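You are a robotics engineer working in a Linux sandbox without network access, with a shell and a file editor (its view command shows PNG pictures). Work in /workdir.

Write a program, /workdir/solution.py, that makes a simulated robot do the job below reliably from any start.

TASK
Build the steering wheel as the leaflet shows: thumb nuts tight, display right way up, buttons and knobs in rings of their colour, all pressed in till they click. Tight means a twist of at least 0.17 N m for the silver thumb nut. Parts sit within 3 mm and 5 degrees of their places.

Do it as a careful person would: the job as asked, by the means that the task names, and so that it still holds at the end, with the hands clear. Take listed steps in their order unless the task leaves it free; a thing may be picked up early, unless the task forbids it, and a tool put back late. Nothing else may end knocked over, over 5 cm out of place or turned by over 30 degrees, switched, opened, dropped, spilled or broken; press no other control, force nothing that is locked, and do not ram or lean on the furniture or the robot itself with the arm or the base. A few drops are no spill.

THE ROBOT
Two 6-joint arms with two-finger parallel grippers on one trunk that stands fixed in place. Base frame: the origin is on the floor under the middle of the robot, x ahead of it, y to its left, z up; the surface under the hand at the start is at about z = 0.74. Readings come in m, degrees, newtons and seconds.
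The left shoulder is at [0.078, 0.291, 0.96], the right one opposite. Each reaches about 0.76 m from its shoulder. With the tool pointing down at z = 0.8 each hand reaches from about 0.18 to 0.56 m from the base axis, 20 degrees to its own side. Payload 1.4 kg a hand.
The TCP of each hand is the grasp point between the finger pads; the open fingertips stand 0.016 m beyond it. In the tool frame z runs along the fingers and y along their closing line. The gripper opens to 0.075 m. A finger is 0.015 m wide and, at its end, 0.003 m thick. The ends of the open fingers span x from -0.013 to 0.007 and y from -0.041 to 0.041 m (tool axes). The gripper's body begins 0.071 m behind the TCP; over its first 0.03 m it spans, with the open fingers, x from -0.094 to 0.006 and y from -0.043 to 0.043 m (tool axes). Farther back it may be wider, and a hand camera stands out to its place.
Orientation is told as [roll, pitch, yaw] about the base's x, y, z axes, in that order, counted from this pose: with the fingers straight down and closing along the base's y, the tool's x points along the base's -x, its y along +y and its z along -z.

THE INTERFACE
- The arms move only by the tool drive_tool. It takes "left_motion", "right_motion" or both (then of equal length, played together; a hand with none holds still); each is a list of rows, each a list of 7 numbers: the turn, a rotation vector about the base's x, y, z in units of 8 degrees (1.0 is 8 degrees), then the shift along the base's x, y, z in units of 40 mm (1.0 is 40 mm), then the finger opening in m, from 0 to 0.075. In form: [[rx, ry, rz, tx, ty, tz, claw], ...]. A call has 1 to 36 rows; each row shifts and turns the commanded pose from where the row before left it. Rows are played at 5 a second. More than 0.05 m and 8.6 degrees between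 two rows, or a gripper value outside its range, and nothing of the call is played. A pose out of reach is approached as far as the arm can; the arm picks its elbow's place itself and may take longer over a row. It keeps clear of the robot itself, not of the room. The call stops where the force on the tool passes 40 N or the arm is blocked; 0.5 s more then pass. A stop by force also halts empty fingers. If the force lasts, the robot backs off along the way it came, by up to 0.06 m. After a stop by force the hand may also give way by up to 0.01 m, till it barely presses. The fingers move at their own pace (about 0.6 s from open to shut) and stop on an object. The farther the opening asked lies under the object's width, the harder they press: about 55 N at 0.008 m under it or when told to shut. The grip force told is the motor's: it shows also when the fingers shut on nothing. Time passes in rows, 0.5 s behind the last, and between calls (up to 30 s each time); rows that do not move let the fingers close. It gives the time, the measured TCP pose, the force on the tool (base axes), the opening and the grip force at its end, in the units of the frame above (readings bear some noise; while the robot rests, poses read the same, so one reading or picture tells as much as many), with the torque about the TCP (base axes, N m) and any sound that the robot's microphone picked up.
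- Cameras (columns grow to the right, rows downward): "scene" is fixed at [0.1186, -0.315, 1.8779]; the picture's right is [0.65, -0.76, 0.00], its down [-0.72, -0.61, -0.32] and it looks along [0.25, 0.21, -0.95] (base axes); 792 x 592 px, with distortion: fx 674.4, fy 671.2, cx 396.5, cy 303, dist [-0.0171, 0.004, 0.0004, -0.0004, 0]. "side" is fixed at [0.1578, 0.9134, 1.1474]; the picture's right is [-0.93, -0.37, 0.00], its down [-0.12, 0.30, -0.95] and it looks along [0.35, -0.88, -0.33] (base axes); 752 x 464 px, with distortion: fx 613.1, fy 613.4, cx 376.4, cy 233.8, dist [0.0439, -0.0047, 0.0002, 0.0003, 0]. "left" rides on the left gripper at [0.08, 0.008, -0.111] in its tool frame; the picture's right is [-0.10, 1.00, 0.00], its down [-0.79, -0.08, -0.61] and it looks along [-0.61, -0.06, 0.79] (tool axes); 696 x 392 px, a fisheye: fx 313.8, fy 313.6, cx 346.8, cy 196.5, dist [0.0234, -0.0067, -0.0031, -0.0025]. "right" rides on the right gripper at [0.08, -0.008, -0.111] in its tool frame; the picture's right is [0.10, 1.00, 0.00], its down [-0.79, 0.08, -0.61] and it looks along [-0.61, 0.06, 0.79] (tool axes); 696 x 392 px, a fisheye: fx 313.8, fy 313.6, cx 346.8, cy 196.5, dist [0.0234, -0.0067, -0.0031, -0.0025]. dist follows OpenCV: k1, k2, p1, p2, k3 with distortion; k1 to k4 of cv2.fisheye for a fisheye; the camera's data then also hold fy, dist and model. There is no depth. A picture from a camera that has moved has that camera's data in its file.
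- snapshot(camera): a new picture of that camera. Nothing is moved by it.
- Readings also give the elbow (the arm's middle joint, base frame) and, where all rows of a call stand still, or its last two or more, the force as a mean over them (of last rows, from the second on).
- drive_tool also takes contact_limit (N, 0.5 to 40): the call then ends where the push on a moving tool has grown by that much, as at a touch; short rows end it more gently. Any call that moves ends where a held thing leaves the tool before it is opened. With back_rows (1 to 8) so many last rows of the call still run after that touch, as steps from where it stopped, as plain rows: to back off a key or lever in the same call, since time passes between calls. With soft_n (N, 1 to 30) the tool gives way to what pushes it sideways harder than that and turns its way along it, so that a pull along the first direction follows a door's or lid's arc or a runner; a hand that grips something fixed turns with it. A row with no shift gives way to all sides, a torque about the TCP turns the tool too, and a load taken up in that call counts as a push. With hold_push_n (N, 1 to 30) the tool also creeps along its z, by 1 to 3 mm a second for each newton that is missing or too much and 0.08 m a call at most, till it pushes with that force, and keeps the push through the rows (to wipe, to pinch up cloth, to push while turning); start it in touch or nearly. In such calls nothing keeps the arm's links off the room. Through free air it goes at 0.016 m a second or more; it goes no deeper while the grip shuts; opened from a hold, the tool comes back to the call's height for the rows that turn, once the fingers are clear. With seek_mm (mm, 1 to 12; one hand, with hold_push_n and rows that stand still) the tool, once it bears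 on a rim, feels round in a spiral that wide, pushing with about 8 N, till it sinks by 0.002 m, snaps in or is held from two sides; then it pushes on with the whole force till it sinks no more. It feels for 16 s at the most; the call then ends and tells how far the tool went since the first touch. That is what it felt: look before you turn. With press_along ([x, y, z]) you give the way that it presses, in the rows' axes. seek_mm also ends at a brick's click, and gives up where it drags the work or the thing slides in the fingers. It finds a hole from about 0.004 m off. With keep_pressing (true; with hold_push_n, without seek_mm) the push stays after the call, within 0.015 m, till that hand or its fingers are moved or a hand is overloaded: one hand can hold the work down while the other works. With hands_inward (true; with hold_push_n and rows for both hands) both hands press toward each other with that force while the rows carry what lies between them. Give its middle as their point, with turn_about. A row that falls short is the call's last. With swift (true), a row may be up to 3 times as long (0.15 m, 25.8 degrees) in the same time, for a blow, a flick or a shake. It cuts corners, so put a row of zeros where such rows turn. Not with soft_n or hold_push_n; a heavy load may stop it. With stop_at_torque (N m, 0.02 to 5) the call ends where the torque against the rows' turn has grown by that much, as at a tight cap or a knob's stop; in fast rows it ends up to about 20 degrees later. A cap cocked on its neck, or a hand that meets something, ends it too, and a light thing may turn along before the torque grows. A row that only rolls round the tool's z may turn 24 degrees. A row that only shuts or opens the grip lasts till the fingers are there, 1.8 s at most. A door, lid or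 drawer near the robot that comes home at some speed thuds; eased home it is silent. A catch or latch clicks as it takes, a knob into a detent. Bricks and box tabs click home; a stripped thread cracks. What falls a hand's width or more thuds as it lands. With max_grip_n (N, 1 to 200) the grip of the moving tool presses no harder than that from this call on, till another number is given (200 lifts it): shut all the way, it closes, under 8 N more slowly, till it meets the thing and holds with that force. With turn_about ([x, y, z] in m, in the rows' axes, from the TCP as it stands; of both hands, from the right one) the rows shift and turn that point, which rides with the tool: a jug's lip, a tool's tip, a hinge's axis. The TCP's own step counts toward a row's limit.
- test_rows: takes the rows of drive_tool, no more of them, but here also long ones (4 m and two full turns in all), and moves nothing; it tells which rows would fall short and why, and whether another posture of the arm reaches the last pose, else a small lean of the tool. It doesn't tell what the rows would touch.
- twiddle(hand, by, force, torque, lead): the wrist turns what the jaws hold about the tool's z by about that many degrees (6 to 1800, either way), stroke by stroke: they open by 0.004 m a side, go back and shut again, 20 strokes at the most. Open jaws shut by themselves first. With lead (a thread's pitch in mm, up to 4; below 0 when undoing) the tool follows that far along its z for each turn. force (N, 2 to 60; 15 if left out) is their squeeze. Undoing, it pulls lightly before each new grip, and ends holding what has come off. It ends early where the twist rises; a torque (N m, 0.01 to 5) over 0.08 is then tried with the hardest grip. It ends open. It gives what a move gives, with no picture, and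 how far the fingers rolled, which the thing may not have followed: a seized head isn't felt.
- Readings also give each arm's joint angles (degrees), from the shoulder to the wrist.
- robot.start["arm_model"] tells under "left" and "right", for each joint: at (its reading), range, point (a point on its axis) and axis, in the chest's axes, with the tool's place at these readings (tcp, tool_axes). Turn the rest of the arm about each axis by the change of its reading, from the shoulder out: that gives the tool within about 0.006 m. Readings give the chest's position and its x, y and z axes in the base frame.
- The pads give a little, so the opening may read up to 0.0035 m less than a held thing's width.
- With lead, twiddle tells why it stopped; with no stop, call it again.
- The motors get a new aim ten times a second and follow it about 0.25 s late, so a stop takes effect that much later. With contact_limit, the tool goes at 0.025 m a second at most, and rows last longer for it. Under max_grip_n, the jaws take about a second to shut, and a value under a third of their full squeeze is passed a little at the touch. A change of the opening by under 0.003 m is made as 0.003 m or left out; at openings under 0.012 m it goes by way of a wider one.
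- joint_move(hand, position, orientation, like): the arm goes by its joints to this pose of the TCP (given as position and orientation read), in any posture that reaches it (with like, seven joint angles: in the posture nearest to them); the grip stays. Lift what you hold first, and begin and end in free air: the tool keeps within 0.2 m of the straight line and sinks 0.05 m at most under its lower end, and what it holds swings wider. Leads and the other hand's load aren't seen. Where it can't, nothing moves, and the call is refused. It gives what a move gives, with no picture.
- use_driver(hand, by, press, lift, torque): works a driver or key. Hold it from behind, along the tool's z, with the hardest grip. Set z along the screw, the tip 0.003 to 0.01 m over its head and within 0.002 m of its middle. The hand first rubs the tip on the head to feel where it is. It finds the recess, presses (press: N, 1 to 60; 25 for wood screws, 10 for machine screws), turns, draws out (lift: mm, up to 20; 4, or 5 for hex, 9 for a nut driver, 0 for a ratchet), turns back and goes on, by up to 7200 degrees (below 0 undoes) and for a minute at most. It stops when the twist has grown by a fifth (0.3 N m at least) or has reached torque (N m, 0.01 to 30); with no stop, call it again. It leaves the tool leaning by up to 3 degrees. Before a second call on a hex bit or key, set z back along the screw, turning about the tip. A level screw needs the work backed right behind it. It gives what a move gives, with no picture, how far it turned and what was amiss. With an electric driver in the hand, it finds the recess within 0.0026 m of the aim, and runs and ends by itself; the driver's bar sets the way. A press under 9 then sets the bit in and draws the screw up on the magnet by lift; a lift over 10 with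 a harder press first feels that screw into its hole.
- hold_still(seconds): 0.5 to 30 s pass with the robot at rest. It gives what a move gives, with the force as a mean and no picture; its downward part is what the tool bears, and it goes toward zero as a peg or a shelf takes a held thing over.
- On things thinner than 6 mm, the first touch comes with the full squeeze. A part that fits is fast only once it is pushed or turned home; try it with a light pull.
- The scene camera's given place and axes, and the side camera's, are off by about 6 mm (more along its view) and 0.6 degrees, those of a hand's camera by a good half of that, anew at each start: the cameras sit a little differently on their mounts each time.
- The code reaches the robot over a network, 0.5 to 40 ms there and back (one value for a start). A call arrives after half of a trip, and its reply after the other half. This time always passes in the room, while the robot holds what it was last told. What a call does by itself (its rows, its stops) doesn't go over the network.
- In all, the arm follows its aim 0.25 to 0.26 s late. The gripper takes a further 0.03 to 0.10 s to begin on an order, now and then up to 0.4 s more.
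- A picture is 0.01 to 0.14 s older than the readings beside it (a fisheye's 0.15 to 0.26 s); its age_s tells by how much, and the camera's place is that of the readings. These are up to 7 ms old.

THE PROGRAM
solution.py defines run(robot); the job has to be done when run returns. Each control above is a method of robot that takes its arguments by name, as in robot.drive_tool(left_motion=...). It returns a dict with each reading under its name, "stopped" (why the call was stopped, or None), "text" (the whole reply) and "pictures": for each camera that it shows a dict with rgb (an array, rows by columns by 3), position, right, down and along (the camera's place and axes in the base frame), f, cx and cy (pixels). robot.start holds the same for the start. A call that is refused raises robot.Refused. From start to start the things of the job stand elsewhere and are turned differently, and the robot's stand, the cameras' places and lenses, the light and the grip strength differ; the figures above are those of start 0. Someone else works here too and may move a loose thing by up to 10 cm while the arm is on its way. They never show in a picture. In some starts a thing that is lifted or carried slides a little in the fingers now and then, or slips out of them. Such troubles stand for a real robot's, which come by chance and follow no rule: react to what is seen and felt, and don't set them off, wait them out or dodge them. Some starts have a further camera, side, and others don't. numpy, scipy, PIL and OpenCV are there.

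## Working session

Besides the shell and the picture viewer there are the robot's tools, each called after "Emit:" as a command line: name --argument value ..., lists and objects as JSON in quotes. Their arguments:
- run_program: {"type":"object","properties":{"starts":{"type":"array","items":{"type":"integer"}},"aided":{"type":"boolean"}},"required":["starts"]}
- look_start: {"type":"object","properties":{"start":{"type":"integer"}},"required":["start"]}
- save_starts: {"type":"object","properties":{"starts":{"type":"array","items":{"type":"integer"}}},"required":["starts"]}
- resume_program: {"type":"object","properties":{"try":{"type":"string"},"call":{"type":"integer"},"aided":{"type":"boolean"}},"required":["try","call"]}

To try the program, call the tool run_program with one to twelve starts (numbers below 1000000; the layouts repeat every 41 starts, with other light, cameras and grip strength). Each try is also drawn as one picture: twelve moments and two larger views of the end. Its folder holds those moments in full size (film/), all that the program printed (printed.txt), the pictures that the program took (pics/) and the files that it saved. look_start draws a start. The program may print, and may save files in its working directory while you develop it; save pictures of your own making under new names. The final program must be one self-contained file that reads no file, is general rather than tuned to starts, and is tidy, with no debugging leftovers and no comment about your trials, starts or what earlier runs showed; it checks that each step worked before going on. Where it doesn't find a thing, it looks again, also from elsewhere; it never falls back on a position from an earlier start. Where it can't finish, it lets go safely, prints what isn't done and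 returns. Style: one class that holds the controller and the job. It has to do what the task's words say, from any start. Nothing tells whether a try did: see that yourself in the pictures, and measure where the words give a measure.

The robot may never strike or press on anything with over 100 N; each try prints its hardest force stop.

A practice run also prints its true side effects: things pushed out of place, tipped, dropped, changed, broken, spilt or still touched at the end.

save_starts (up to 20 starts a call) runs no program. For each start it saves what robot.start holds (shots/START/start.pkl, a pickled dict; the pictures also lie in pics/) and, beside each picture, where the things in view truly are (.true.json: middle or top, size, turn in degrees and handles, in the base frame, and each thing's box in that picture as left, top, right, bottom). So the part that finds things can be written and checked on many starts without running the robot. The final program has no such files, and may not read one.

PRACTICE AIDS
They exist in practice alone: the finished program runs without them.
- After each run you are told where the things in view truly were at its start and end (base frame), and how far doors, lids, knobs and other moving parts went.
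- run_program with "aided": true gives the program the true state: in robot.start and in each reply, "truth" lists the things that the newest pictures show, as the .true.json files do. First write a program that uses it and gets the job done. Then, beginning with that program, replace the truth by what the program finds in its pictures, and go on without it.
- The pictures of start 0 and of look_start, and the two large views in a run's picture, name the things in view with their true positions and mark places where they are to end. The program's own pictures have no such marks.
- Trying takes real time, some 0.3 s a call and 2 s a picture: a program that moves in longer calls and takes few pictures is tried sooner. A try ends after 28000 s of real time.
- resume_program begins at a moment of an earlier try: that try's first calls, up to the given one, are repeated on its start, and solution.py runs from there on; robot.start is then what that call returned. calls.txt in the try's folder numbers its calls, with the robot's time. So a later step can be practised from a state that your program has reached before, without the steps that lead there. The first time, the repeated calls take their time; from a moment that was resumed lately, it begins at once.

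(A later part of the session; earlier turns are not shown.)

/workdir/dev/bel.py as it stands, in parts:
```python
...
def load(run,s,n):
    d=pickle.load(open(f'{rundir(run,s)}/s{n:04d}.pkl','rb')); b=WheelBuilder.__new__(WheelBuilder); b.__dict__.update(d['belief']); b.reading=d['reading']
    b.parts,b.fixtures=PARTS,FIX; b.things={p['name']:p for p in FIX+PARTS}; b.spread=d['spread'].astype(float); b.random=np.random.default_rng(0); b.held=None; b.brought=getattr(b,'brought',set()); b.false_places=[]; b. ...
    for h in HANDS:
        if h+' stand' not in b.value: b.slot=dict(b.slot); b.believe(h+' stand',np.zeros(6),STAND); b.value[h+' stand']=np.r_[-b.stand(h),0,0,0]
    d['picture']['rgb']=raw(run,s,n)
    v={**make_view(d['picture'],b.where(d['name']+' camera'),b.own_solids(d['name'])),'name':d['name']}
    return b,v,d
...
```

View /workdir/v/a.png

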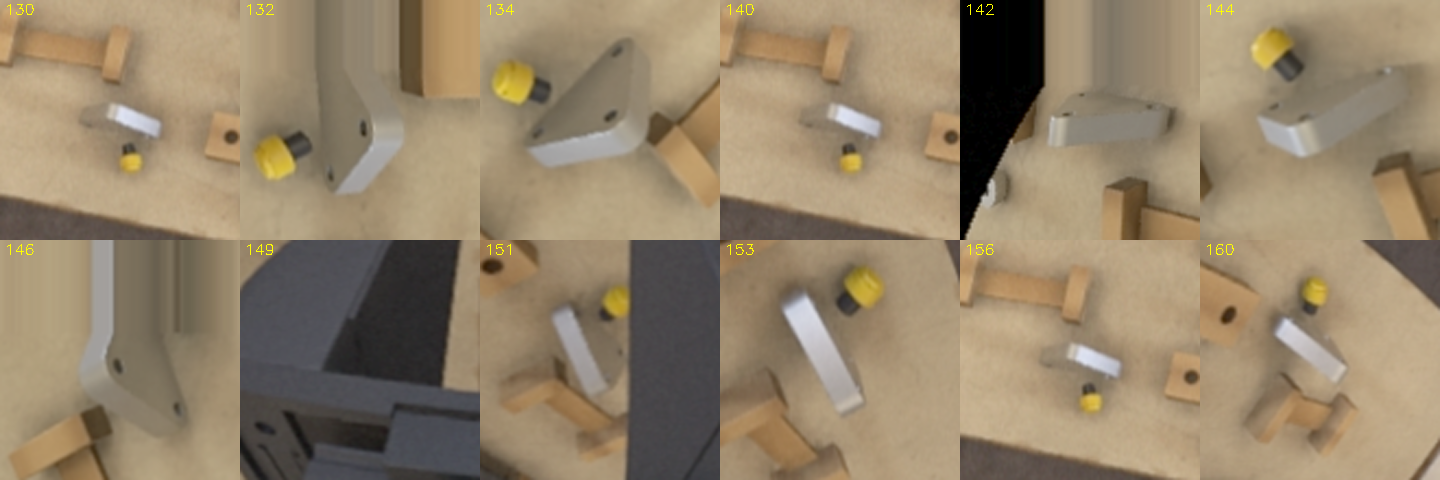

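```bash
cd /workdir && dev/L 035 92 735 845 200 | grep -v "^\[[0-9]*\] d . n1 " | head -150
```

```text
[735] see l wheel plate ok 0.46/0.47 n298 [0.3 -0.1 0.8 -0. -0. -0.] sd [3.2 2.4 4.2 0.3 0.6 0.4] | true [548 5 800] y-90 t0 bel-true [1.5 2.4 0.] y-90 t0
[735] seen_at_seat -> (([0.8, 1.1, 0.5, -0.2, -1.2, -0.1]), '| true [598 103 803] y146 t0 bel-true [1.7 2.8 -0.6] y-90 t0')
[735] ==== green button t1605
[735] plan -> right cost 0.10 tool [337 77 776 47 24 0] rel pitch 24 w18.0 seat
[736] d l n25 t1613 [168 564 964 70 6 -1] e101 F [0.7 1.9 0.6] tz -0.06 w27.6 g0 
[737] d r n29 t1620 [340 57 839 98 9 0] e76 F [-1.1 -2.7 -0.7] tz 0.01 w75.0 g0 
[738] see r rack ok 0.80/0.80 n196 [-0.7 2.7 0.9 0.5 -0. 0.7] sd [3.4 3.8 2.9 0.6 0.5 0.5] 
[738] spot r green button 1.05 p1.05 e1.02 r-1 [339 79 758 79 0] | true [338 77 758] y-90 t0 bel-true [1.4 2.5 0.1] y79 t0
[739] d r n16 t1625 [318 74 835 9 9 0] e76 F [2.4 2.6 -0.2] tz 0.04 w75.0 g0 
[740] see r rack ok 1.00 n320 [-0.5 3.7 2.6 0.6 -0.1 0.3] sd [3.2 3.6 2.8 0.6 0.5 0.5] 
[740] see r green button ok 1.02 n72 [0.1 -0.2 0.1 0. 0. 0.9] sd [0.5 0.6 0.6 0.2 0.3 5.4] | true [338 77 758] y-90 t0 bel-true [1.5 2.4 0.1] y80 t0
[740] plan -> right cost 0.10 tool [337 77 776 50 24 0] rel pitch 24 w18.0 seat
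[742] d r n10 t1631 [336 74 818 49 23 0] e96 F [0.6 1.8 -0.4] tz -0.05 w31.3 g0 
[743] see r green button ok 1.01 n89 [0.2 2.3 2.1 0.3 -0.2 1.2] sd [3.1 3.3 3.2 0.6 0.5 4.2] | true [338 77 758] y-90 t0 bel-true [1.5 2.4 0.1] y81 t0
[744] d r n7 t1633 [337 76 801 51 24 0] e97 {'contact_limit': 15} F [-0.4 0.1 0.8] tz -0.04 w31.3 g0 
[745] see r green button ok 1.02 n97 [-0.3 -1. -0.8 -0.1 0.1 0.1] sd [1.5 1.8 2. 0.4 0.4 3.5] | true [338 77 758] y-90 t0 bel-true [1.5 2.4 0.1] y81 t0
[746] d r n6 t1635 [338 76 788 51 24 0] e98 {'contact_limit': 15} F [-0.2 -0.5 1.6] tz 0.02 w31.3 g0 
[747] d r n6 t1636 [337 77 776 51 24 0] e99 {'contact_limit': 15} F [-0.9 -1.1 0.1] tz 0.02 w31.3 g0 
[749] d r n6 t1639 [338 78 805 51 24 0] e96 F [-0.1 0.2 -1.3] tz -0.03 w16.3 g52 
[750] see r green button ok 0.94 n96 [0.1 0.1 0.9 0.8 -0.4 -0.1] sd [1.2 1.3 1.5 2.5 2.2 1.5] | true [339 78 787] y-89 t0 bel-true [0.9 2.8 1.6] y51 t1
[750] plan_load -> sqTrue w16.3 seat
[751] d r n15 t1643 [598 -89 874 17 23 0] e34 F [-3.1 -3. -0.4] tz 0.02 w16.3 g52 
[753] see r green button ok 0.78/0.81 n97 [-0.3 -0.2 0.2 0.4 -0.1 0.] sd [1.1 0.5 0.9 0.7 1. 1.5] | true [594 -90 860] y-123 t1 bel-true [7. 3.8 0.7] y17 t1
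[753] see r wheel plate ok 0.84/0.87 n279 [4.5 0.9 0.2 -0.2 -0.6 -0.3] sd [3.7 3.6 4.3 0.4 0.7 0.5] | true [548 5 800] y-90 t0 bel-true [1.7 2.7 -0.] y-89 t0
[753] look_at_work -> (([-3.7, 3.2, 57.6]), 'tilt 1.0')
[754] d r n7 t1648 [596 -90 850 16 22 0] e38 {'contact_limit': 15} F [1.8 1.1 -0.3] tz 0.02 w16.3 g52 
[756] see r green button ok 0.66/0.70 n99 [-0.4 -0.2 0.2 -0.1 0.4 -0.1] sd [1. 0.4 0.8 0.6 0.8 1.5] | true [596 -93 834] y-124 t1 bel-true [1.9 3.3 -0.2] y16 t1
[756] see r wheel plate ok 0.91 n321 [-0.1 0.1 0.2 -0.1 0.2 0.1] sd [1.5 1.4 1.9 0.2 0.3 0.3] | true [548 5 800] y-90 t0 bel-true [1.8 2.8 -0.] y-89 t0
[756] look_at_work -> (([-3.7, -0. , 31.6]), 'tilt 1.2')
[757] d r n5 t1652 [598 -91 841 16 23 0] e41 {'contact_limit': 15} F [2.3 0.2 1.] tz 0.06 w16.3 g52 
[759] see r green button ok 0.63/0.69 n99 [-0.2 -0. 0.2 0.1 -0.2 -0.2] sd [1. 0.4 0.8 0.5 0.8 1.4] | true [598 -92 825] y-125 t1 bel-true [2. 1.9 -0.4] y16 t0
[759] see r wheel plate ok 0.89 n320 [-0. -1.6 -0.7 -0.2 0.2 -0.] sd [1.7 1.4 2. 0.2 0.3 0.2] | true [548 5 800] y-90 t0 bel-true [1.9 2.9 -0.] y-89 t0
[759] look_at_work -> (([-1.7, 1.1, 23.1]), 'tilt 0.3')
[760] d r n7 t1656 [599 -90 831 16 23 0] e43 {'contact_limit': 15} F [3.2 0.9 0.] tz 0.01 w16.3 g52 
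[761] d r n9 t1658 [599 -90 829 16 23 -1] e44 {'hold_push_n': 3} F [0.5 0.5 2.9] tz 0.02 w16.3 g53 
[762] d r n6 t1660 [600 -90 829 16 24 -1] e44 {'hold_push_n': 3} F [-2.7 -0.6 4.1] tz 0.02 w16.3 g52 
[764] see r green button ok 0.74/0.77 n91 [0.1 -0. 0.1 -0.2 0.1 -0.1] sd [1. 0.4 0.8 0.5 0.7 1.4] | true [601 -92 814] y-125 t1 bel-true [1.3 2.1 -0.9] y15 t0
[764] see r wheel plate ok 0.91 n305 [-0.6 -0.9 -1.3 -0. 0.2 0.] sd [3.6 3.5 4.3 0.5 0.7 0.5] | true [548 5 800] y-90 t0 bel-true [1.9 2.9 -0.] y-89 t0
[764] look_at_work -> (([1. , 0.6, 12.4]), 'tilt 0.7')
[764] height_over_seat -> 11.7
[765] d r n2 t1674 [610 -87 810 16 21 0] e15 {'hold_push_n': 8, 'seek_mm': 5} F [-3.3 -1. 10.] tz -0.04 w16.6 g52 row 2: it sank and bears again, or is held from two sides {'went since the first tou':
[767] see r green button ok 0.45/0.43 n27 [-0.1 -0.1 0.2 0. 0. 0.] sd [0.9 0.4 0.8 0.5 0.7 1.4] | true [620 -85 843] y-125 t7 bel-true [-10.7 -2.9 -48.1] y16 t3
[767] see r wheel plate NO 0.00/0.11 n324 [-1.7 -3.1 5.1 1.4 0.6 0.9] sd [4. 4.1 5.1 0.5 0.8 0.7] | true [548 5 800] y-90 t0 bel-true [1.9 2.9 -0.] y-89 t0
[767] look_at_work -> (([7.4, 1.7, -7.3]), 'tilt 2.8')
[767] height_over_seat -> -7.6
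[767] press 
[768] d r n3 t1679 [612 -87 820 16 22 0] e11 F [0.1 0.5 0.4] tz -0.01 w16.4 g52 row 3: the arm was blocked 
[769] d r n4 t1680 [592 -95 787 16 15 -1] e9 F [-0.3 -1.2 -1.2] tz 0.0 w16.4 g52 
[771] see r green button NO 0.00 n0 [0. 0. 0. 0. 0. 0.] sd [0.9 0.4 0.9 0.5 0.7 1.4] | true [608 -90 829] y-125 t5 bel-true [-15. -4.6 -55.1] y16 t7
[771] see r wheel plate NO 0.17/0.16 n271 [1.6 -1.9 -0.5 -0.5 -0.4 0.1] sd [4.1 4.3 5.5 0.6 0.9 0.7] | true [548 5 800] y-90 t0 bel-true [1.9 2.9 -0.] y-89 t0
[771] look_at_work -> (([-8.9, -5. , -28.3]), 'tilt 7.4')
[771] height_over_seat -> inf
[772] d r n6 t1684 [627 -81 820 16 25 0] e8 {'hold_push_n': 2} F [0.4 0.6 15.8] tz -0.02 w16.4 g52 {'right hand out of reach,': "row 2 (row 2: the arm can't take that pose from this posture; short by 
[773] d r n10 t1686 [597 -93 837 16 19 0] e1 F [1.5 -0.1 -0.4] tz -0.01 w16.4 g52 
[775] see r green button ok 0.55/0.63 n97 [0.1 -0.1 0.9 -0.3 -0.6 0.] sd [0.9 0.4 0.8 0.5 0.7 1.4] | true [581 -100 817] y-125 t3 bel-true [16.5 6.8 4.4] y16 t3
[775] see r wheel plate NO 0.31/0.33 n367 [8.5 2.8 6.2 -0. -2.2 -0.] sd [3.5 3.2 4.5 0.4 0.7 0.5] | true [548 5 800] y-90 t0 bel-true [1.9 2.9 -0.] y-89 t0
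[775] look_at_work -> (([-4.5, -3.6, 19.2]), 'tilt 3.4')
[776] d r n5 t1691 [591 -94 842 16 18 0] e1 {'contact_limit': 15} F [0.5 0.3 -0.9] tz 0.04 w16.4 g52 
[778] see r green button ok 0.62/0.65 n97 [0.1 0. 0.4 -0. -0.4 0.1] sd [0.9 0.4 0.8 0.5 0.8 1.4] | true [577 -102 821] y-125 t4 bel-true [15.1 8.4 5.7] y16 t4
[778] see r wheel plate NO 0.24/0.34 n375 [11.3 6.1 3.9 0.5 -1.6 -2.2] sd [3.7 3.3 4.8 0.4 0.7 0.5] | true [548 5 800] y-90 t0 bel-true [1.9 2.9 -0.] y-89 t0
[778] look_at_work -> (([-9.8, -4. , 24.5]), 'tilt 3.8')
[779] d r n6 t1696 [592 -93 842 16 19 -1] e1 {'contact_limit': 15} F [0.1 -0.2 -1.2] tz 0.04 w16.4 g52 
[781] see r green button ok 0.67/0.68 n97 [0.1 0.1 0.1 0.1 -0.3 0.1] sd [0.9 0.4 0.8 0.5 0.8 1.4] | true [578 -102 822] y-125 t4 bel-true [15.2 8.8 4.7] y16 t3
[781] see r wheel plate NO 0.24/0.32 n370 [11.2 5.9 3. 0.5 -1.5 -2.3] sd [3.7 3.3 4.8 0.4 0.8 0.5] | true [548 5 800] y-90 t0 bel-true [1.9 2.9 -0.] y-89 t0
[781] look_at_work -> (([-8.7, -3.6, 24.5]), 'tilt 3.2')
[781] distrust 
[781] TROUBLE in insert the seat of the green button does not show
[781] recover 
[782] d r n6 t1701 [596 -92 876 16 22 0] e1 F [-0.5 0.4 -0.4] tz 0.02 w16.4 g52 
[782] TROUBLE in plan_load the green button is held askew
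[782] lay_down 
[783] d r n15 t1708 [378 109 897 77 14 5] e1 F [0.9 1.1 1.2] tz -0.03 w16.4 g52 row 15: the arm was blocked 
[783] TROUBLE in travel the arm was stopped on its way
[783] recover 
[784] d r n6 t1709 [378 107 906 77 14 5] e5 F [-1.4 -1.5 -1.] tz 0.01 w16.4 g52 {'right hand out of reach,': 'row 2 (row 2: joint 3, 4 at its end (1 is at the shoulder); short by 0.007 m and 1.0 degre
[784] TROUBLE in plan_load the green button is held askew
[784] lay_down 
[785] d r n7 t1712 [382 112 912 77 16 4] e4 F [1.3 0.8 1.7] tz -0.01 w16.4 g52 {'right hand out of reach,': 'row 1 (row 1: joint 3, 4 at its end (1 is at the shoulder); short by 0.008 m and 2.0 degree
[787] see r green button ok 0.93 n97 [-0. 0. 0.2 0.4 0.1 0.] sd [0.2 0.9 0.8 0.7 0.4 1.4] | true [372 103 889] y-64 t8 bel-true [9. 8.9 7.6] y77 t7
[788] d r n32 t1714 [382 112 909 77 16 4] e2 {'contact_limit': 15} F [1.4 2. 0.9] tz -0.04 w16.4 g52 {'right hand out of reach,': 'row 2 (row 2: joint 3, 4 at its end (1 is at the shoulder); short by 
[789] d r n8 t1716 [380 108 901 77 14 5] e2 {'hold_push_n': 3} F [0.5 0.4 0.5] tz 0.0 w16.4 g52 {'right hand out of reach,': 'row 4 (row 4: joint 3, 4 at its end (1 is at the shoulder); short by 0.0 m
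[790] d r n6 t1717 [380 109 901 77 14 5] e3 {'hold_push_n': 3} F [-1.4 -1.4 -2.2] tz -0.02 w16.4 g52 {'right hand out of reach,': 'row 2 (row 2: joint 3, 4 at its end (1 is at the shoulder); short by 
[790] TROUBLE in lay_down something is in the way under the green button
[790] recover 
[791] d r n6 t1718 [381 109 915 77 15 4] e4 F [-2. -1.5 -1.6] tz 0.01 w16.4 g52 {'right hand out of reach,': 'row 2 (row 2: joint 3, 4 at its end (1 is at the shoulder); short by 0.005 m and 2.0 degre
[791] TROUBLE in plan_load the green button is held askew
[791] lay_down 
[792] d r n7 t1721 [381 110 916 77 15 4] e5 F [-1.1 -1. -1.] tz -0.04 w16.4 g52 {'right hand out of reach,': 'row 1 (row 1: joint 3, 4 at its end (1 is at the shoulder); short by 0.01 m and 2.0 degree
[794] see r green button ok 0.95 n98 [-0. 0. 0.1 0.2 0. 0.1] sd [0.2 0.8 0.8 0.6 0.4 1.3] | true [370 100 890] y-64 t9 bel-true [9.7 9.5 10.2] y77 t7
[795] d r n33 t1723 [383 113 919 77 17 4] e4 {'contact_limit': 15} F [0.5 1.8 2.4] tz -0.03 w16.4 g52 {'right hand out of reach,': 'row 2 (row 2: joint 3, 4 at its end (1 is at the shoulder); short by
[796] d r n8 t1725 [380 110 911 77 15 4] e3 {'hold_push_n': 3} F [0.4 0.9 0.6] tz 0.0 w16.4 g52 {'right hand out of reach,': 'row 4 (row 4: joint 3, 4 at its end (1 is at the shoulder); short by 0.0 m
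[797] d r n6 t1726 [381 110 911 77 15 4] e3 {'hold_push_n': 3} F [-1.3 -1.4 -1.7] tz -0.04 w16.4 g52 {'right hand out of reach,': 'row 2 (row 2: joint 3, 4 at its end (1 is at the shoulder); short by 
[797] TROUBLE in lay_down something is in the way under the green button
[797] set_down 
[798] d r n30 t1727 [383 112 915 77 16 4] e2 {'hold_push_n': 3} F [0.2 0. -0.4] tz -0.03 w16.4 g52 {'right hand out of reach,': 'row 2 (row 2: joint 3, 4 at its end (1 is at the shoulder); short by 0.
[799] d r n30 t1728 [383 112 915 77 16 4] e2 {'hold_push_n': 3} F [1.5 1.7 1.2] tz 0.01 w16.4 g52 {'right hand out of reach,': 'row 2 (row 2: joint 3, 4 at its end (1 is at the shoulder); short by 0.0
[799] release 
[801] d r n6 t1729 [384 111 930 77 17 3] e4 F [0.2 0.5 0.4] tz -0.04 w27.4 g0 {'right hand out of reach,': 'row 2 (row 2: joint 3, 4 at its end (1 is at the shoulder); short by 0.005 m and 2.0 degrees
[801] ==== green button t1729
[801] plan -> right cost 0.15 tool [380 110 918 47 25 1] rel pitch 32 w18.0 seat
[802] d r n17 t1731 [387 113 944 77 20 2] e2 F [-0.2 1.8 1.1] tz -0.01 w75.0 g0 {'right hand out of reach,': 'row 2 (row 2: joint 3, 4 at its end (1 is at the shoulder); short by 0.021 m and 5.0 degre
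[804] see r right fingers ok 0.63/0.63 n329 [0. -0. 0. 0. 0. -0.] sd [0.1 0.1 0.2 0.1 0.1 0.1] 
[804] see r wheel plate ok 0.81/0.82 n110 [5.7 5.5 3.3 0.6 -0.2 0.] sd [6.4 11.5 7.5 1.7 1.5 1.] | true [548 5 800] y-90 t0 bel-true [1.9 2.9 -0.] y-89 t0
[805] d r n17 t1735 [379 105 956 77 19 2] e4 F [-0.7 -0.7 -1.5] tz -0.02 w75.0 g0 {'right hand out of reach,': 'row 2 (row 2: joint 3, 4 at its end (1 is at the shoulder); short by 0.02 m and 6.0 degr
[807] see r right fingers ok 0.63/0.63 n329 [0. -0. -0. 0. 0. -0.] sd [0.1 0.1 0.2 0.1 0.1 0.1] 
[807] see r wheel plate ok 0.90 n93 [2.2 2.6 2. 0.3 -0.2 -0.1] sd [1.9 2.3 2.8 0.5 0.4 0.3] | true [548 5 800] y-90 t0 bel-true [1.8 2.9 -0.] y-89 t0
[808] d r n14 t1738 [382 106 957 77 20 1] e2 F [1. 1.7 1.1] tz -0.03 w75.0 g0 {'right hand out of reach,': 'row 1 (row 1: joint 3, 4 at its end (1 is at the shoulder); short by 0.004 m and 3.0 degrees
[810] see r right fingers ok 0.60/0.60 n329 [0. -0. -0. 0. 0. -0.] sd [0.1 0.1 0.2 0.1 0.1 0.1] 
[810] see r wheel plate ok 0.77/0.77 n92 [-1.9 -2.5 -2. -0.4 0.4 -0.1] sd [1.7 2.2 2.4 0.4 0.3 0.3] | true [548 5 800] y-90 t0 bel-true [1.8 2.9 -0.] y-89 t0
[811] d r n17 t1741 [381 104 958 77 20 1] e3 F [-0.9 -1.7 -2.4] tz -0.04 w75.0 g0 {'right hand out of reach,': 'row 1 (row 1: joint 3, 4 at its end (1 is at the shoulder); short by 0.005 m and 3.0 deg
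[813] see r right fingers ok 0.62/0.62 n329 [0. -0. -0. 0. 0. -0.] sd [0.1 0.1 0.2 0.1 0.1 0.1] 
[813] see r wheel plate ok 0.93 n101 [1.4 1.5 2. 0.3 -0.2 -0.] sd [1.7 2.1 2.7 0.4 0.3 0.3] | true [548 5 800] y-90 t0 bel-true [1.8 2.9 -0.] y-89 t0
[814] d r n23 t1745 [380 105 974 77 22 0] e2 F [-0.9 -1.2 -2.4] tz -0.03 w75.0 g0 {'right hand out of reach,': 'row 2 (row 2: joint 3, 4 at its end (1 is at the shoulder); short by 0.012 m and 5.0 deg
[816] see r right fingers ok 0.60/0.60 n329 [0. -0. 0. 0. 0. -0.] sd [0.1 0.1 0.2 0.1 0.1 0.1] 
[816] see r wheel plate ok 0.89 n73 [-0.6 0.6 0.4 0. 0. 0.1] sd [2. 2.4 2.8 0.4 0.4 0.3] | true [548 5 800] y-90 t0 bel-true [1.8 2.9 -0.] y-89 t0
[817] d r n22 t1748 [380 103 974 77 21 1] e4 F [-1.1 -1.4 -1.5] tz 0.02 w75.0 g0 {'right hand out of reach,': 'row 1 (row 1: joint 3, 4 at its end (1 is at the shoulder); short by 0.003 m and 2.0 degr
[819] see r right fingers ok 0.59/0.59 n329 [0. -0. 0. 0. 0. -0.] sd [0.1 0.1 0.2 0.1 0. 0.1] 
[819] see r wheel plate ok 0.92 n74 [0.2 0.6 1. 0.1 -0.1 -0.] sd [1.8 2.1 2.7 0.4 0.3 0.3] | true [548 5 800] y-90 t0 bel-true [1.8 2.9 -0.] y-89 t0
[820] d r n7 t1751 [384 105 975 78 23 0] e2 F [-0.1 0.6 -0.1] tz 0.0 w75.0 g0 {'right hand out of reach,': 'row 2 (row 2: joint 3, 4 at its end (1 is at the shoulder); short by 0.009 m and 5.0 degrees
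[822] see r rack ok 1.00 n20 [-0.6 -0.3 -0.2 -0.1 0.1 0.] sd [2.3 2.5 2.2 0.4 0.4 0.3] 
[823] d r n14 t1754 [380 103 975 75 21 0] e4 F [-0.5 -1.3 -2.5] tz 0.02 w75.0 g0 {'right hand out of reach,': 'row 2 (row 2: joint 3, 4 at its end (1 is at the shoulder); short by 0.004 m and 3.0 degr
[825] see r rack ok 1.01 n29 [-0.1 2.6 0.6 0.3 -0.1 0.1] sd [2.5 2.7 2.6 0.4 0.4 0.4] 
[826] d r n7 t1756 [383 104 979 73 22 0] e2 F [1.2 2. 1.1] tz 0.02 w75.0 g0 {'right hand out of reach,': 'row 2 (row 2: joint 3, 4 at its end (1 is at the shoulder); short by 0.006 m and 5.0 degrees)'
[828] see r rack NO -0.00/-0.00 n9 [-1.4 -1.4 -1. -0.2 0.2 0.1] sd [2.3 2.5 2.7 0.4 0.4 0.4] 
[829] d r n10 t1759 [381 100 975 73 21 0] e2 F [-1.3 -1. -1.6] tz -0.02 w75.0 g0 {'right hand out of reach,': 'row 1 (row 1: joint 3, 4 at its end (1 is at the shoulder); short by 0.003 m and 1.0 degr
[831] see r rack ok 1.01 n26 [0.8 0.5 -0.4 0. -0.1 -0.] sd [2.8 3.1 3. 0.5 0.5 0.5] 
[831] TROUBLE in inspect the green button is not where it was
[831] recover 
[832] d r n6 t1762 [382 102 1003 73 25 -1] e2 F [0.5 1.5 1.5] tz -0.01 w75.0 g0 {'right hand out of reach,': 'row 3 (row 3: joint 3, 4 at its end (1 is at the shoulder); short by 0.01 m and 2.0 degree
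[832] ==== green button t1762
[832] search ['green button']
[833] d r n29 t1763 [383 96 1003 72 24 -1] e4 F [-0.6 -1. -0.8] tz -0.01 w75.0 g0 {'right hand out of reach,': 'row 1 (row 1: joint 3, 4 at its end (1 is at the shoulder); short by 0.007 m and 1.0 deg
[834] spot s green button 0.77 p0.77 e1.00 r1 [326 53 766 -134 73] | true [324 50 767] y-42 t90 bel-true [1.3 2.4 -0.8] y-134 t73
[834] search -> ['missing']
[834] plan -> left cost 0.51 tool [317 44 777 -134 -15 0] rel pitch 58 w18.0 seat
[835] d l n23 t1768 [383 213 877 19 7 0] e106 F [-1.3 -0.2 1.1] tz 0.02 w75.0 g0 {'left hand out of reach, ': 'row 15 (row 15: the arm would meet the other arm; short by 0.009 m and 1.0 degrees)'}
[836] see l rack ok 0.96 n44 [-5.4 -5.5 -1.4 -0.3 0.6 -0.4] sd [4.9 2.9 3. 0.4 0.7 0.5] 
[837] d l n19 t1770 [386 218 880 20 8 0] e106 F [0. 1.4 0.4] tz 0.0 w75.0 g0 {'left hand out of reach, ': 'row 1 (row 1: the arm would meet the other arm; short by 0.005 m and 3.0 degrees)'}
[838] see l rack ok 0.65/0.65 n47 [2.5 0.3 0. -0. -0.2 0.3] sd [1.3 0.8 1.4 0.2 0.3 0.2] 
[839] d l n12 t1772 [385 217 880 20 7 0] e106 F [-1.1 0.1 1.3] tz -0.01 w75.0 g0 {'left hand out of reach, ': 'row 1 (row 1: the arm would meet the other arm; short by 0.01 m and 3.0 degrees)'}
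[840] see l rack ok 0.67/0.67 n53 [0.6 0.6 -0.4 0.1 -0. 0.1] sd [0.9 0.8 1.4 0.2 0.3 0.2] 
[841] d l n9 t1774 [385 217 879 20 8 0] e107 F [1.2 -1.2 0.3] tz 0.02 w75.0 g0 {'left hand out of reach, ': 'row 1 (row 1: the arm would meet the other arm; short by 0.016 m and 1.0 degrees)'}
[842] see l rack ok 0.71/0.73 n47 [0.8 0.2 -0.2 0. -0.1 0.1] sd [1.2 0.8 1.3 0.2 0.3 0.2] 
[842] TROUBLE in inspect the green button is not where it was
[842] recover 
[843] d l n6 t1776 [387 216 916 19 8 0] e100 F [0.9 -0.5 -1.2] tz -0.02 w75.0 g0 
[843] ==== green button t1776
[843] search ['green button']
[844] d l n17 t1780 [171 560 969 71 8 1] e103 F [1.1 1. 0.4] tz 0.01 w75.0 g0 
[845] spot s green button 0.77 p0.77 e1.00 r0 [326 53 766 -51 90] | true [324 50 767] y-42 t90 bel-true [1.6 2.5 -0.5] y-51 t90
```

```bash
cd /workdir && cat src/p4_arm.py | sed -n 1,110p; cat dev/hook.py | sed -n 1,60p | cut -c1-200
```

```text
# ---------------------------------------------------------------- the arms

TOOL_DOWN = np.diag([-1.0, 1.0, -1.0, 1.0])
UPPER_ARM, FOREARM, FOREARM_BEND = 0.264, math.hypot(0.245, 0.06), math.atan2(0.06, 0.245)
LINKS = ((shift(), "z"), (shift(0.02), "y"), (shift(z=UPPER_ARM), "y"), (shift(0.245, 0, 0.06), "y"), (shift(0.074), "z"), (shift(), "x"))
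WRIST_TO_TOOL = pose((0.1663, 0, -0.044), [[0, 0, 1], [0, 1, 0], [-1, 0, 0]])
LOWEST_ANGLES = np.radians([-100, -80, -58, -84, -80, -114])
HIGHEST_ANGLES = np.radians([100, 110, 62, 84, 80, 114])
GIVE = 1 / np.array([290.0, 290.0, 190.0, 25.0, 25.0, 25.0])  # radians for each N m
PAD = np.array([0.0, 0.0, 9 * MM])
FINGER_TIPS = np.array([(x, y, z) for x, z in ((7, 15), (4.5, 16), (-6, 13.3), (-17.4, 0.3)) for y in (3, -3)]) * MM
WIDE_OPEN, SPARE = 0.075, 0.013


def side_of(hand):
    return 1.0 if hand == "left" else -1.0


def other(hand):
    return HANDS[hand == "left"]


def shoulder_of(hand):
    return np.array([0.06, 0.3 * side_of(hand), 0.96])


def tool_pose(position, yaw, pitch, roll=0.0):
    """A tool that points down; with a positive pitch its fingers lean away from its camera, and roll tilts their closing line."""
    return pose(position) @ spin("z", yaw) @ spin("x", roll) @ spin("y", -pitch) @ TOOL_DOWN


def arm_pose(hand, angles, stand=0.0):
    """The tool's pose at these joint angles, and a point and the direction of each joint's axis; stand shifts the whole arm."""
    T, axes = pose(shoulder_of(hand) + stand), []
    for (link, axis), angle in zip(LINKS, np.degrees(angles).T):
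        T = T @ link @ spin(axis, angle)
        axes.append((T[..., :3, 3], T[..., :3, "xyz".index(axis)]))
    return T @ WRIST_TO_TOOL, axes


def arm_angles(hand, poses, stand=0.0):
    """The joint angles for one tool pose or many; beyond its reach the arm is stretched."""
    wrist = poses @ inverse(WRIST_TO_TOOL)
    x, y, z = np.moveaxis(wrist[..., :3, 3] - shoulder_of(hand) - stand, -1, 0)
    swing = np.arctan2(y, x)
    cos, sin = np.cos(swing)[..., None], np.sin(swing)[..., None]
    out = cos * wrist[..., 0, :3] + sin * wrist[..., 1, :3]
    across = cos * wrist[..., 1, :3] - sin * wrist[..., 0, :3]
    up = wrist[..., 2, :3]
    lean, dip = np.arcsin(np.clip(across[..., 0], -1, 1)), np.arctan2(-up[..., 0], out[..., 0])
    roll = np.arctan2(-across[..., 2], across[..., 1])
    far, high = np.hypot(x, y) - 0.02 - 0.074 * np.cos(dip), z + 0.074 * np.sin(dip)
    bend = np.arccos(np.clip((far ** 2 + high ** 2 - UPPER_ARM ** 2 - FOREARM ** 2) / (2 * UPPER_ARM * FOREARM), -1, 1))
    lift = np.arctan2(far, high) - np.arctan2(FOREARM * np.sin(bend), UPPER_ARM + FOREARM * np.cos(bend))
    elbow = bend + FOREARM_BEND - math.pi / 2
    return np.stack([swing, lift, elbow, dip - lift - elbow, lean, roll], -1)


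def joint_effects(axes, point):
    """How each joint moves and turns a point that rides on the tool."""
    return np.array([np.r_[np.cross(axis, point - origin), axis] for origin, axis in axes]).T


def joint_room(angles):
    """Degrees to the nearest limit of a joint."""
    return np.degrees(np.minimum(angles - LOWEST_ANGLES, HIGHEST_ANGLES - angles).min(-1))


def told_tool(reply, hand):
    matrix = Rotation.from_euler("xyz", reply[hand + "_orientation"], degrees=True).as_matrix()
    return pose(reply[hand + "_position"], matrix) @ TOOL_DOWN


def finger_edges(opening):
    """The outlines of the fingers as their own camera sees them."""
    outline = np.array([(7, 22.1, -48), (7, 18, -38), (7, 11.2, -22), (7, 6.7, -10), (7, 4.65, 3), (7, 2.8, 13), (7, 1.2, 14.7),
                        (4.5, 0, 15.5), (-5.8, 0, 13), (-17.4, 0.1, 0), (-36.1, 1.4, -20)]) * MM + (0, opening / 2, 0)
    return [{"kind": "mark", "points": points, "contrast": (-0.7, -0.7, 0), "spacing": 0.008}
            for points in (outline, outline[::-1] * (1, -1, 1))]


def gripper_solids(opening):
    finger = np.array([(7, 0, 16), (-4, 0, 16), (7, 2.5, 16), (-4, 2.5, 16), (7, 0, -62), (7, 28, -62), (-75, 0, -62), (-75, 26, -62)])
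    finger = finger + (0, opening / 2 / MM, 0)
    return [solid(finger), solid(finger * (1, -1, 1)), prism(rectangle(-94, 12, -70, 70), -90, -56)]


def link_solids(axes):
    """The upper arm, the forearm and the wrist, from the joints' axes."""
    joints = [axes[index][0] / MM for index in (1, 2, 3, 4)]
    return [solid(np.concatenate([ball(50, 0)[::3] / MM + end for end in ends])) for ends in zip(joints, joints[1:])]


def gripper_points(opening):
    """Points on the fingers' tips, on the rest of the fingers, and on the gripper's body, its camera and the wrist."""
    half = opening / 2 / MM
    sections = ((15, 2, 3), (13, -6, 3), (7, -11, 4), (0, -17, 5), (-5, -22, 6), (-10, -26, 7), (-16, -32, 9), (-22, -38, 11),
                (-30, -48, 14), (-38, -58, 18), (-46, -73, 23), (-55, -90, 28))
    fingers = np.array([(x, side * (half + y), z) for z, back, thick in sections for side in (1, -1)
                        for x, y in ((7, 0), (7, thick), ((7 + back) / 2, thick), (back, 0), (back, thick / 2))]) * MM
    body = [(x, y, z) for x in (-94, -40, 12) for y in (-45, -15, 15, 45) for z in (-62, -88)] + [(-94, 0, -105)]
    body += [(x, y, z) for radius, z in ((32, -105), (78, -128), (78, -200)) for x, y in circle(-44, 0, radius, 8)]
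    body += [(x, y, z) for x in (70, 103) for y in (-22, 0, 22) for z in (-104, -137)] + [(15, 0, -120), (45, 0, -120)]
    return fingers[fingers[:, 2] > 0], fingers[fingers[:, 2] <= 0], np.array(body) * MM


def opening_for(poses, widths, spare=SPARE):
    """How far to open for these holds; less at a slant, where the lower finger needs the room."""
# ---- practice hooks
import pickle, time as _time, traceback
np.set_printoptions(precision=1, suppress=True, linewidth=220)
U6 = np.array([1e3, 1e3, 1e3, 57.3, 57.3, 57.3])
_W = WheelBuilder
_state = dict(calls=0, truth=None, time=0.0, fails={})
_log = open('log.txt', 'w')
STATE, MAXFAIL, STOP_AFTER, PICS, MAXCALLS = None, 4, None, True, 1700
def say(*a): print(f"[{_state['calls']}]", *a, file=_log, flush=True)
NAMES = {'paddle bar': ('shift paddle bar', (0, -.4, 2)), 'spacer': ('wheel spacer', (0, -8, 7)), 'wheel plate': ('steering wheel plate', (0, 11, 2)), 'clamp plate': ('clamp plate', (0, -8, 4)), 'disp
for _c in BUTTONS: NAMES[_c + ' button'] = (_c + ' push button', (0, 0, .5))
for _c in KNOBS: NAMES[_c + ' knob'] = (_c + ' rotary knob', (0, 0, 3))
for _i in range(3): NAMES[f'thumb nut {_i + 1}'] = ('silver thumb nut', (0, 0, 6.3))
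def show(T): return np.r_[T[:3, 3] * 1e3, heading(T[:3, 0]), math.degrees(math.acos(min(T[2, 2], 1)))]
def showtool(T): return np.r_[T[:3, 3] * 1e3, wrap(heading(T[:3, 1]) - 90), math.degrees(math.atan2(-T[2, 0], -T[2, 2])), math.degrees(math.asin(T[2, 1]))]
def true_of(b, name, T=None):
    if name not in NAMES or not _state['truth'] or name not in b.value: return ''
    T = b.where(name) if T is None else T
    n, c = NAMES[name]; P = carry(T, np.array(c) * MM); L = [t for t in _state['truth'] if t['name'] == n]
    if not L: return ''
    t = min(L, key=lambda t: np.linalg.norm(P - t['centre']))
    return f"| true {(np.array(t['centre']) * 1e3).round().astype(int)} y{t['yaw']:.0f} t{t['tilt']} bel-true {(P - t['centre']) * 1e3} y{heading(T[:3, 0]):.0f} t{show(T)[4]:.0f}"
def _short(s):
    for a, c in (('the force on the tool changed by as much as was asked', 'TOUCH'), ("; the commanded pose now lies on the row's line, as far along as the tool got", ''), ('; the commanded pose is no
    return s
class _Spy:
    def __init__(s, robot): s._r = robot; s.start = robot.start; s.Refused = robot.Refused; _state['truth'] = robot.start.get('truth')
    def __getattr__(s, name):
        f = getattr(s._r, name)
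        def call(**kw):
            try: r = f(**kw)
            finally: _state['calls'] += 1
            if r.get('truth'): _state['truth'] = r['truth']
            _state['time'] = r.get('time', _state['time'])
            extra = {k.replace('the left tool ', '').replace('the right tool ', '')[:24]: v for k, v in r.items() if 'joints allow' not in k and k not in ('taken', 'stops so far', 'text', 'pictures', 
            if name == 'drive_tool':
                h = 'left' if 'left_motion' in kw else 'right'; o = {k: v for k, v in kw.items() if 'motion' not in k and k != 'press_along'}
                say(f"    d {h[0]} n{len(kw[h + '_motion'])} t{r['time']:.0f}", showtool(_state['b'].truly(h, r)).round().astype(int), 'e%.0f' % r.get(h + '_joint angles', [0] * 4)[3], o or '', 'F', n
            elif 'heard' in r: say('    HEARD in', name, r['heard'])
            return r
        return call
_init = _W.__init__
def _init2(self, robot): _state['b'] = self; _init(self, _Spy(robot))
_W.truly = lambda b, h, r: b.true_arm(h, arm_angles(h, told_tool(r, h)))[0]
_W.__init__ = _init2
_KEYS = ('value', 'carrier', 'slot', 'angles', 'opening', 'told_mount', 'known', 'seated', 'blocks', 'false_places', 'brought', 'lost', 'failed_holds')
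_snap = _W.snap
def _snap2(self, camera):
    v = _snap(self, camera); v['n'] = _state['calls']
    if PICS:
        v['draw'] = cv2.resize((255 * (v['picture']['rgb'] / 255.) ** .75).astype(np.uint8), None, fx=2, fy=2, interpolation=cv2.INTER_CUBIC)
        cv2.imwrite(f"o{v['n']:04d}.jpg", v['draw'][:, :, ::-1], [cv2.IMWRITE_JPEG_QUALITY, 80])
        pickle.dump(dict(picture={k: x for k, x in v['picture'].items() if k != 'rgb'}, name=camera, belief={k: getattr(self, k) for k in _KEYS}, spread=self.spread.astype(np.float32),
                     reading={k: x for k, x in self.reading.items() if k not in ('pictures', 'text', 'truth')}, truth=_state['truth']), open(f"s{v['n']:04d}.pkl", 'wb'))
    return v
_W.snap = _snap2
def _dots(b, view, name, shape, T, good):
    if not PICS: return
    view['camera'] = b.where(view['name'] + ' camera')
    t = edge_table(view, shape or b.things[name]['shape'], T, b.screens(view, name), 3)
```

```bash
cd /workdir && grep -n "^\[76[5-9]\] d\|^\[77[23]\] d\|^\[78[34]\] d" runs/035_start92/log.txt | cut -c1-600; sed -n 765,785p runs/035_start92/calls.txt | cut -c1-200; ls runs/035_start92 | grep -v "^o\|^c0\|^c1" | head
```

```text
765 1673.7 s drive_tool
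766 1675.0 s hold_still
767 1675.0 s snapshot
768 1678.8 s drive_tool
769 1680.1 s drive_tool
770 1681.4 s hold_still
771 1681.4 s snapshot
772 1683.9 s drive_tool
773 1686.4 s drive_tool
774 1687.6 s hold_still
775 1687.7 s snapshot
776 1691.4 s drive_tool
777 1692.6 s hold_still
778 1692.7 s snapshot
779 1696.3 s drive_tool
780 1697.5 s hold_still
781 1697.5 s snapshot
782 1701.0 s drive_tool
783 1707.6 s drive_tool
784 1708.6 s drive_tool
785 1712.1 s drive_tool
calls.txt
film
film.png
log.txt
pics
printed.txt
s0003.pkl
s0005.pkl
s0007.pkl
s0009.pkl
```

```bash
cd /workdir && python - <<'E'
import pickle,glob,sys
import numpy as np
np.set_printoptions(precision=1,suppress=True,linewidth=200)
for n in (753,759,764,767,771,775,778,781,787,794,804,810,822):
    d=pickle.load(open(f'runs/035_start92/s{n:04d}.pkl','rb'))
    r=d['reading']
    print(n,np.array(r['right_joint angles']),np.array(r['right_position'])*1e3,r['right_orientation'],'mine',np.degrees(d['belief']['angles']['right']), 'off',np.degrees(d['belief']['value']['right offset']))
print({k:v for k,v in r.items() if 'left' not in k})
E
grep -A0 "^\[765\]\|^\[768\]\|^\[772\]\|^\[783\]\|^\[784\]" runs/035_start92/log.txt | cut -c1-700; python - <<'E'
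import pickle
d=pickle.load(open('/workdir/shots/0/start.pkl','rb')) if __import__('os').path.exists('/workdir/shots/0/start.pkl') else None
if d:
    for j in d['arm_model']['right']['joints'] if 'joints' in d['arm_model']['right'] else d['arm_model']['right'].items(): print(j)
E
```

```text
753 [22.3 61.7  0.  33.9 55.9 91.6  8.2] [594.6 -78.6 888.6] [2.8, -28.4, 13.0] mine [ 22.4  61.5 -55.7  55.7  -1.6   8.2] off [-0.2  0.3  0.1  4.3 -0.2 -3.5]
759 [22.3 62.2  0.  41.  49.  92.8  9.2] [596.7 -81.5 852.7] [2.0, -27.8, 11.9] mine [ 22.3  62.2 -48.9  49.   -2.8   9.1] off [-0.3  0.4 -0.2  4.5 -0.1 -3.6]
764 [22.2 62.   0.  44.3 45.4 93.2  9.2] [598.6 -82.8 840.5] [1.8, -28.4, 11.7] mine [ 22.2  61.9 -45.5  45.3  -3.2   9.1] off [-0.3  0.4 -0.2  4.6 -0.1 -3.7]
767 [21.9 81.9  0.   8.3 64.9 92.2  8.7] [605.6 -80.  820.2] [1.9, -24.9, 12.3] mine [ 21.9  75.8 -69.3  58.5  -2.2   8.7] off [-0.3  0.4 -0.2  4.6 -0.1 -3.7]
771 [21.9 83.5  0.   9.1 67.1 92.1  8.7] [591.2 -85.9 798.6] [1.1, -20.5, 12.6] mine [ 21.9  78.2 -70.   61.5  -2.1   8.7] off [-0.3  0.4 -0.2  4.6 -0.1 -3.7]
775 [21.9 82.1  0.   1.3 72.7 92.2  8.7] [594.1 -85.1 846.4] [1.7, -23.9, 12.4] mine [ 21.9  69.8 -63.4  59.7  -2.1   8.7] off [-0.3  0.4 -0.2  4.6 -0.1 -3.7]
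778 [22.  81.5  0.   1.3 74.2 92.2  8.8] [589.  -85.3 851.5] [1.6, -23.1, 12.5] mine [ 22.1  69.  -63.2  61.1  -2.1   8.7] off [-0.3  0.4 -0.2  4.6 -0.1 -3.7]
781 [22.  81.5  0.   1.2 74.  92.2  8.8] [589.7 -85.  851.4] [1.6, -23.4, 12.4] mine [ 22.1  69.  -63.1  60.8  -2.1   8.8] off [-0.3  0.4 -0.2  4.6 -0.1 -3.7]
787 [ 52.2  71.6   0.    4.3  86.6  79.8 -19.6] [370.4 125.  919.3] [3.5, -19.9, 72.8] mine [ 52.3  61.6 -65.2  76.2  10.1 -19.6] off [-0.3  0.4 -0.2  4.6 -0.1 -3.7]
794 [ 52.2  70.9   0.    4.8  87.1  79.9 -19.7] [369.1 123.  923.1] [3.6, -19.6, 72.9] mine [ 52.2  61.5 -65.9  77.2  10.1 -19.7] off [-0.3  0.4 -0.2  4.6 -0.1 -3.7]
804 [ 52.   69.    0.    1.9  87.4  79.9 -20.2] [374.6 125.6 953. ] [1.6, -23.8, 73.8] mine [ 52.   56.9 -63.4  74.8  10.1 -20.2] off [-0.3  0.4 -0.2  4.6 -0.1 -3.7]
810 [ 51.8  66.6   0.    2.   87.5  79.9 -20.4] [375.9 123.7 973.2] [0.6, -25.8, 74.1] mine [ 51.8  54.7 -63.5  75.   10.1 -20.4] off [-0.1  0.3 -0.4  4.5 -0.2 -3.5]
822 [ 51.6  64.5   0.    2.   87.6  79.9 -21.5] [377.4 121.2 992.1] [-0.9, -27.6, 75.6] mine [ 51.6  52.5 -63.3  75.   10.  -21.5] off [-0.1  0.3 -0.4  4.4 -0.2 -3.6]
{'stopped': None, 'time': 1752.0, 'right_position': [0.3774, 0.1212, 0.9921], 'right_orientation': [-0.9, -27.6, 75.6], 'right_contact_force': [1.2, 1.1, 0.6], 'right_mean force': [0.52, 0.87, 0.1], 'right_torque': [0.04, -0.03, -0.02], 'right_grip_width': 0.075, 'right_gripper_force': 0.0, 'right_joint angles': [51.6, 64.5, 0.0, 2.0, 87.6, 79.9, -21.5], 'right_elbow': [0.2208, -0.0979, 1.074], 'chest position': [-0.0, -0.0, 0.9602], 'chest axes': [[1.0, 0.0, 0.0], [0.0, 1.0, 0.0], [0.0, 0.0, 1.0]], 'stops so far': 2}
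[765]     d r n2 t1674 [610 -87 810  16  21   0] e15 {'hold_push_n': 8, 'seek_mm': 5} F [-3.3 -1.  10. ] tz -0.04 w16.6 g52  row 2: it sank and bears again, or is held from two sides {'went since the first tou': [-0.002, -0.0012, -0.0121]}
--
[768]     d r n3 t1679 [612 -87 820  16  22   0] e11  F [0.1 0.5 0.4] tz -0.01 w16.4 g52  row 3: the arm was blocked 
--
[772]     d r n6 t1684 [627 -81 820  16  25   0] e8 {'hold_push_n': 2} F [ 0.4  0.6 15.8] tz -0.02 w16.4 g52   {'right hand out of reach,': "row 2 (row 2: the arm can't take that pose from this posture; short by 0.0 m and 0.0 degrees)"}
--
[783]     d r n15 t1708 [378 109 897  77  14   5] e1  F [0.9 1.1 1.2] tz -0.03 w16.4 g52  row 15: the arm was blocked 
[783] TROUBLE in travel the arm was stopped on its way
[783]   recover 
[784]     d r n6 t1709 [378 107 906  77  14   5] e5  F [-1.4 -1.5 -1. ] tz 0.01 w16.4 g52   {'right hand out of reach,': 'row 2 (row 2: joint 3, 4 at its end (1 is at the shoulder); short by 0.007 m and 1.0 degrees)'}
[784] TROUBLE in plan_load the green button is held askew
[784]   lay_down 
('at', [30.38, 14.6, 0.0, 85.37, 79.56, 90.23, 29.98])
('range', [[-148.0, 173.0], [-88.0, 118.0], [0.0, 0.0], [2.0, 175.0], [-88.0, 88.0], [2.0, 178.0], [-118.0, 118.0]])
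('point', [[0.06, -0.3, -0.0409], [0.0772, -0.2899, 0.0], [0.0772, -0.2899, 0.0], [0.1346, -0.2562, 0.2555], [0.3518, -0.1289, 0.2722], [0.3864, -0.1087, 0.1985], [0.3526, -0.1286, 0.1629]])
('axis', [[0.0, 0.0, 1.0], [-0.5058, 0.8627, 0.0], [0.0, 0.0, 0.0], [-0.5058, 0.8627, 0.0], [-0.5058, 0.8627, 0.0], [-0.8626, -0.5058, -0.0083], [0.0092, 0.0007, -1.0]])
('slides', [False, False, False, False, False, False, False])
('tcp', [0.3098, -0.1288, 0.0315])
('tool_axes', [[-0.9999, -0.0071, -0.0092], [-0.0071, 1.0, 0.0006], [0.0092, 0.0007, -1.0]])
```

```bash
cd /workdir && ls -d runs/*/ | sed 's/_start.*//' | uniq -c | tr '\n' ' '; echo; for f in runs/0[23]*_start*/log.txt; do n=$(grep -c " e\([0-9]\|1[0-9]\|2[0-5]\) " $f); if [ $n -gt 0 ]; then echo "$f $n: $(grep -m2 " e\([0-9]\|1[0-9]\|2[0-5]\) " $f | cut -c1-150)"; fi; done; echo; grep -h "seek_mm" runs/03[35]*/log.txt | grep -o " e[0-9]* " | sort -t e -k2 -n | uniq -c | head -30 | tr '\n' ' '
```

```text
      3 runs/030      12 runs/031      12 runs/032      12 runs/033      12 runs/034      12 runs/035 
runs/031_start29/log.txt 1: [68]     d r n6 t146 [ 428  272  944  174 -171   56] e23  F [ 0.1 -0.9 -1.7] tz 0.05 w43.2 g56   {'the right forearm leant ': '', 'hardest press of ba
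runs/035_start92/log.txt 244: [765]     d r n2 t1674 [610 -87 810  16  21   0] e15 {'hold_push_n': 8, 'seek_mm': 5} F [-3.3 -1.  10. ] tz -0.04 w16.6 g52  row 2: it sank and bears 
[768]     d r n3 t1679 [612 -87 820  16  22   0] e11  F [0.1 0.5 0.4] tz -0.01 w16.4 g52  row 3: the arm was blocked 

      1  e15        1  e36        1  e44        1  e45        1  e48        3  e49        2  e51        1  e52        1  e53        3  e54        4  e55        1  e56        1  e57        2  e58        1  e59        2  e60        4  e62        4  e63        1  e66        1  e67        4  e68        1  e70        1  e74        1  e75        4  e76        1  e77        3  e78        1  e84        1  e86        1  e88  
```

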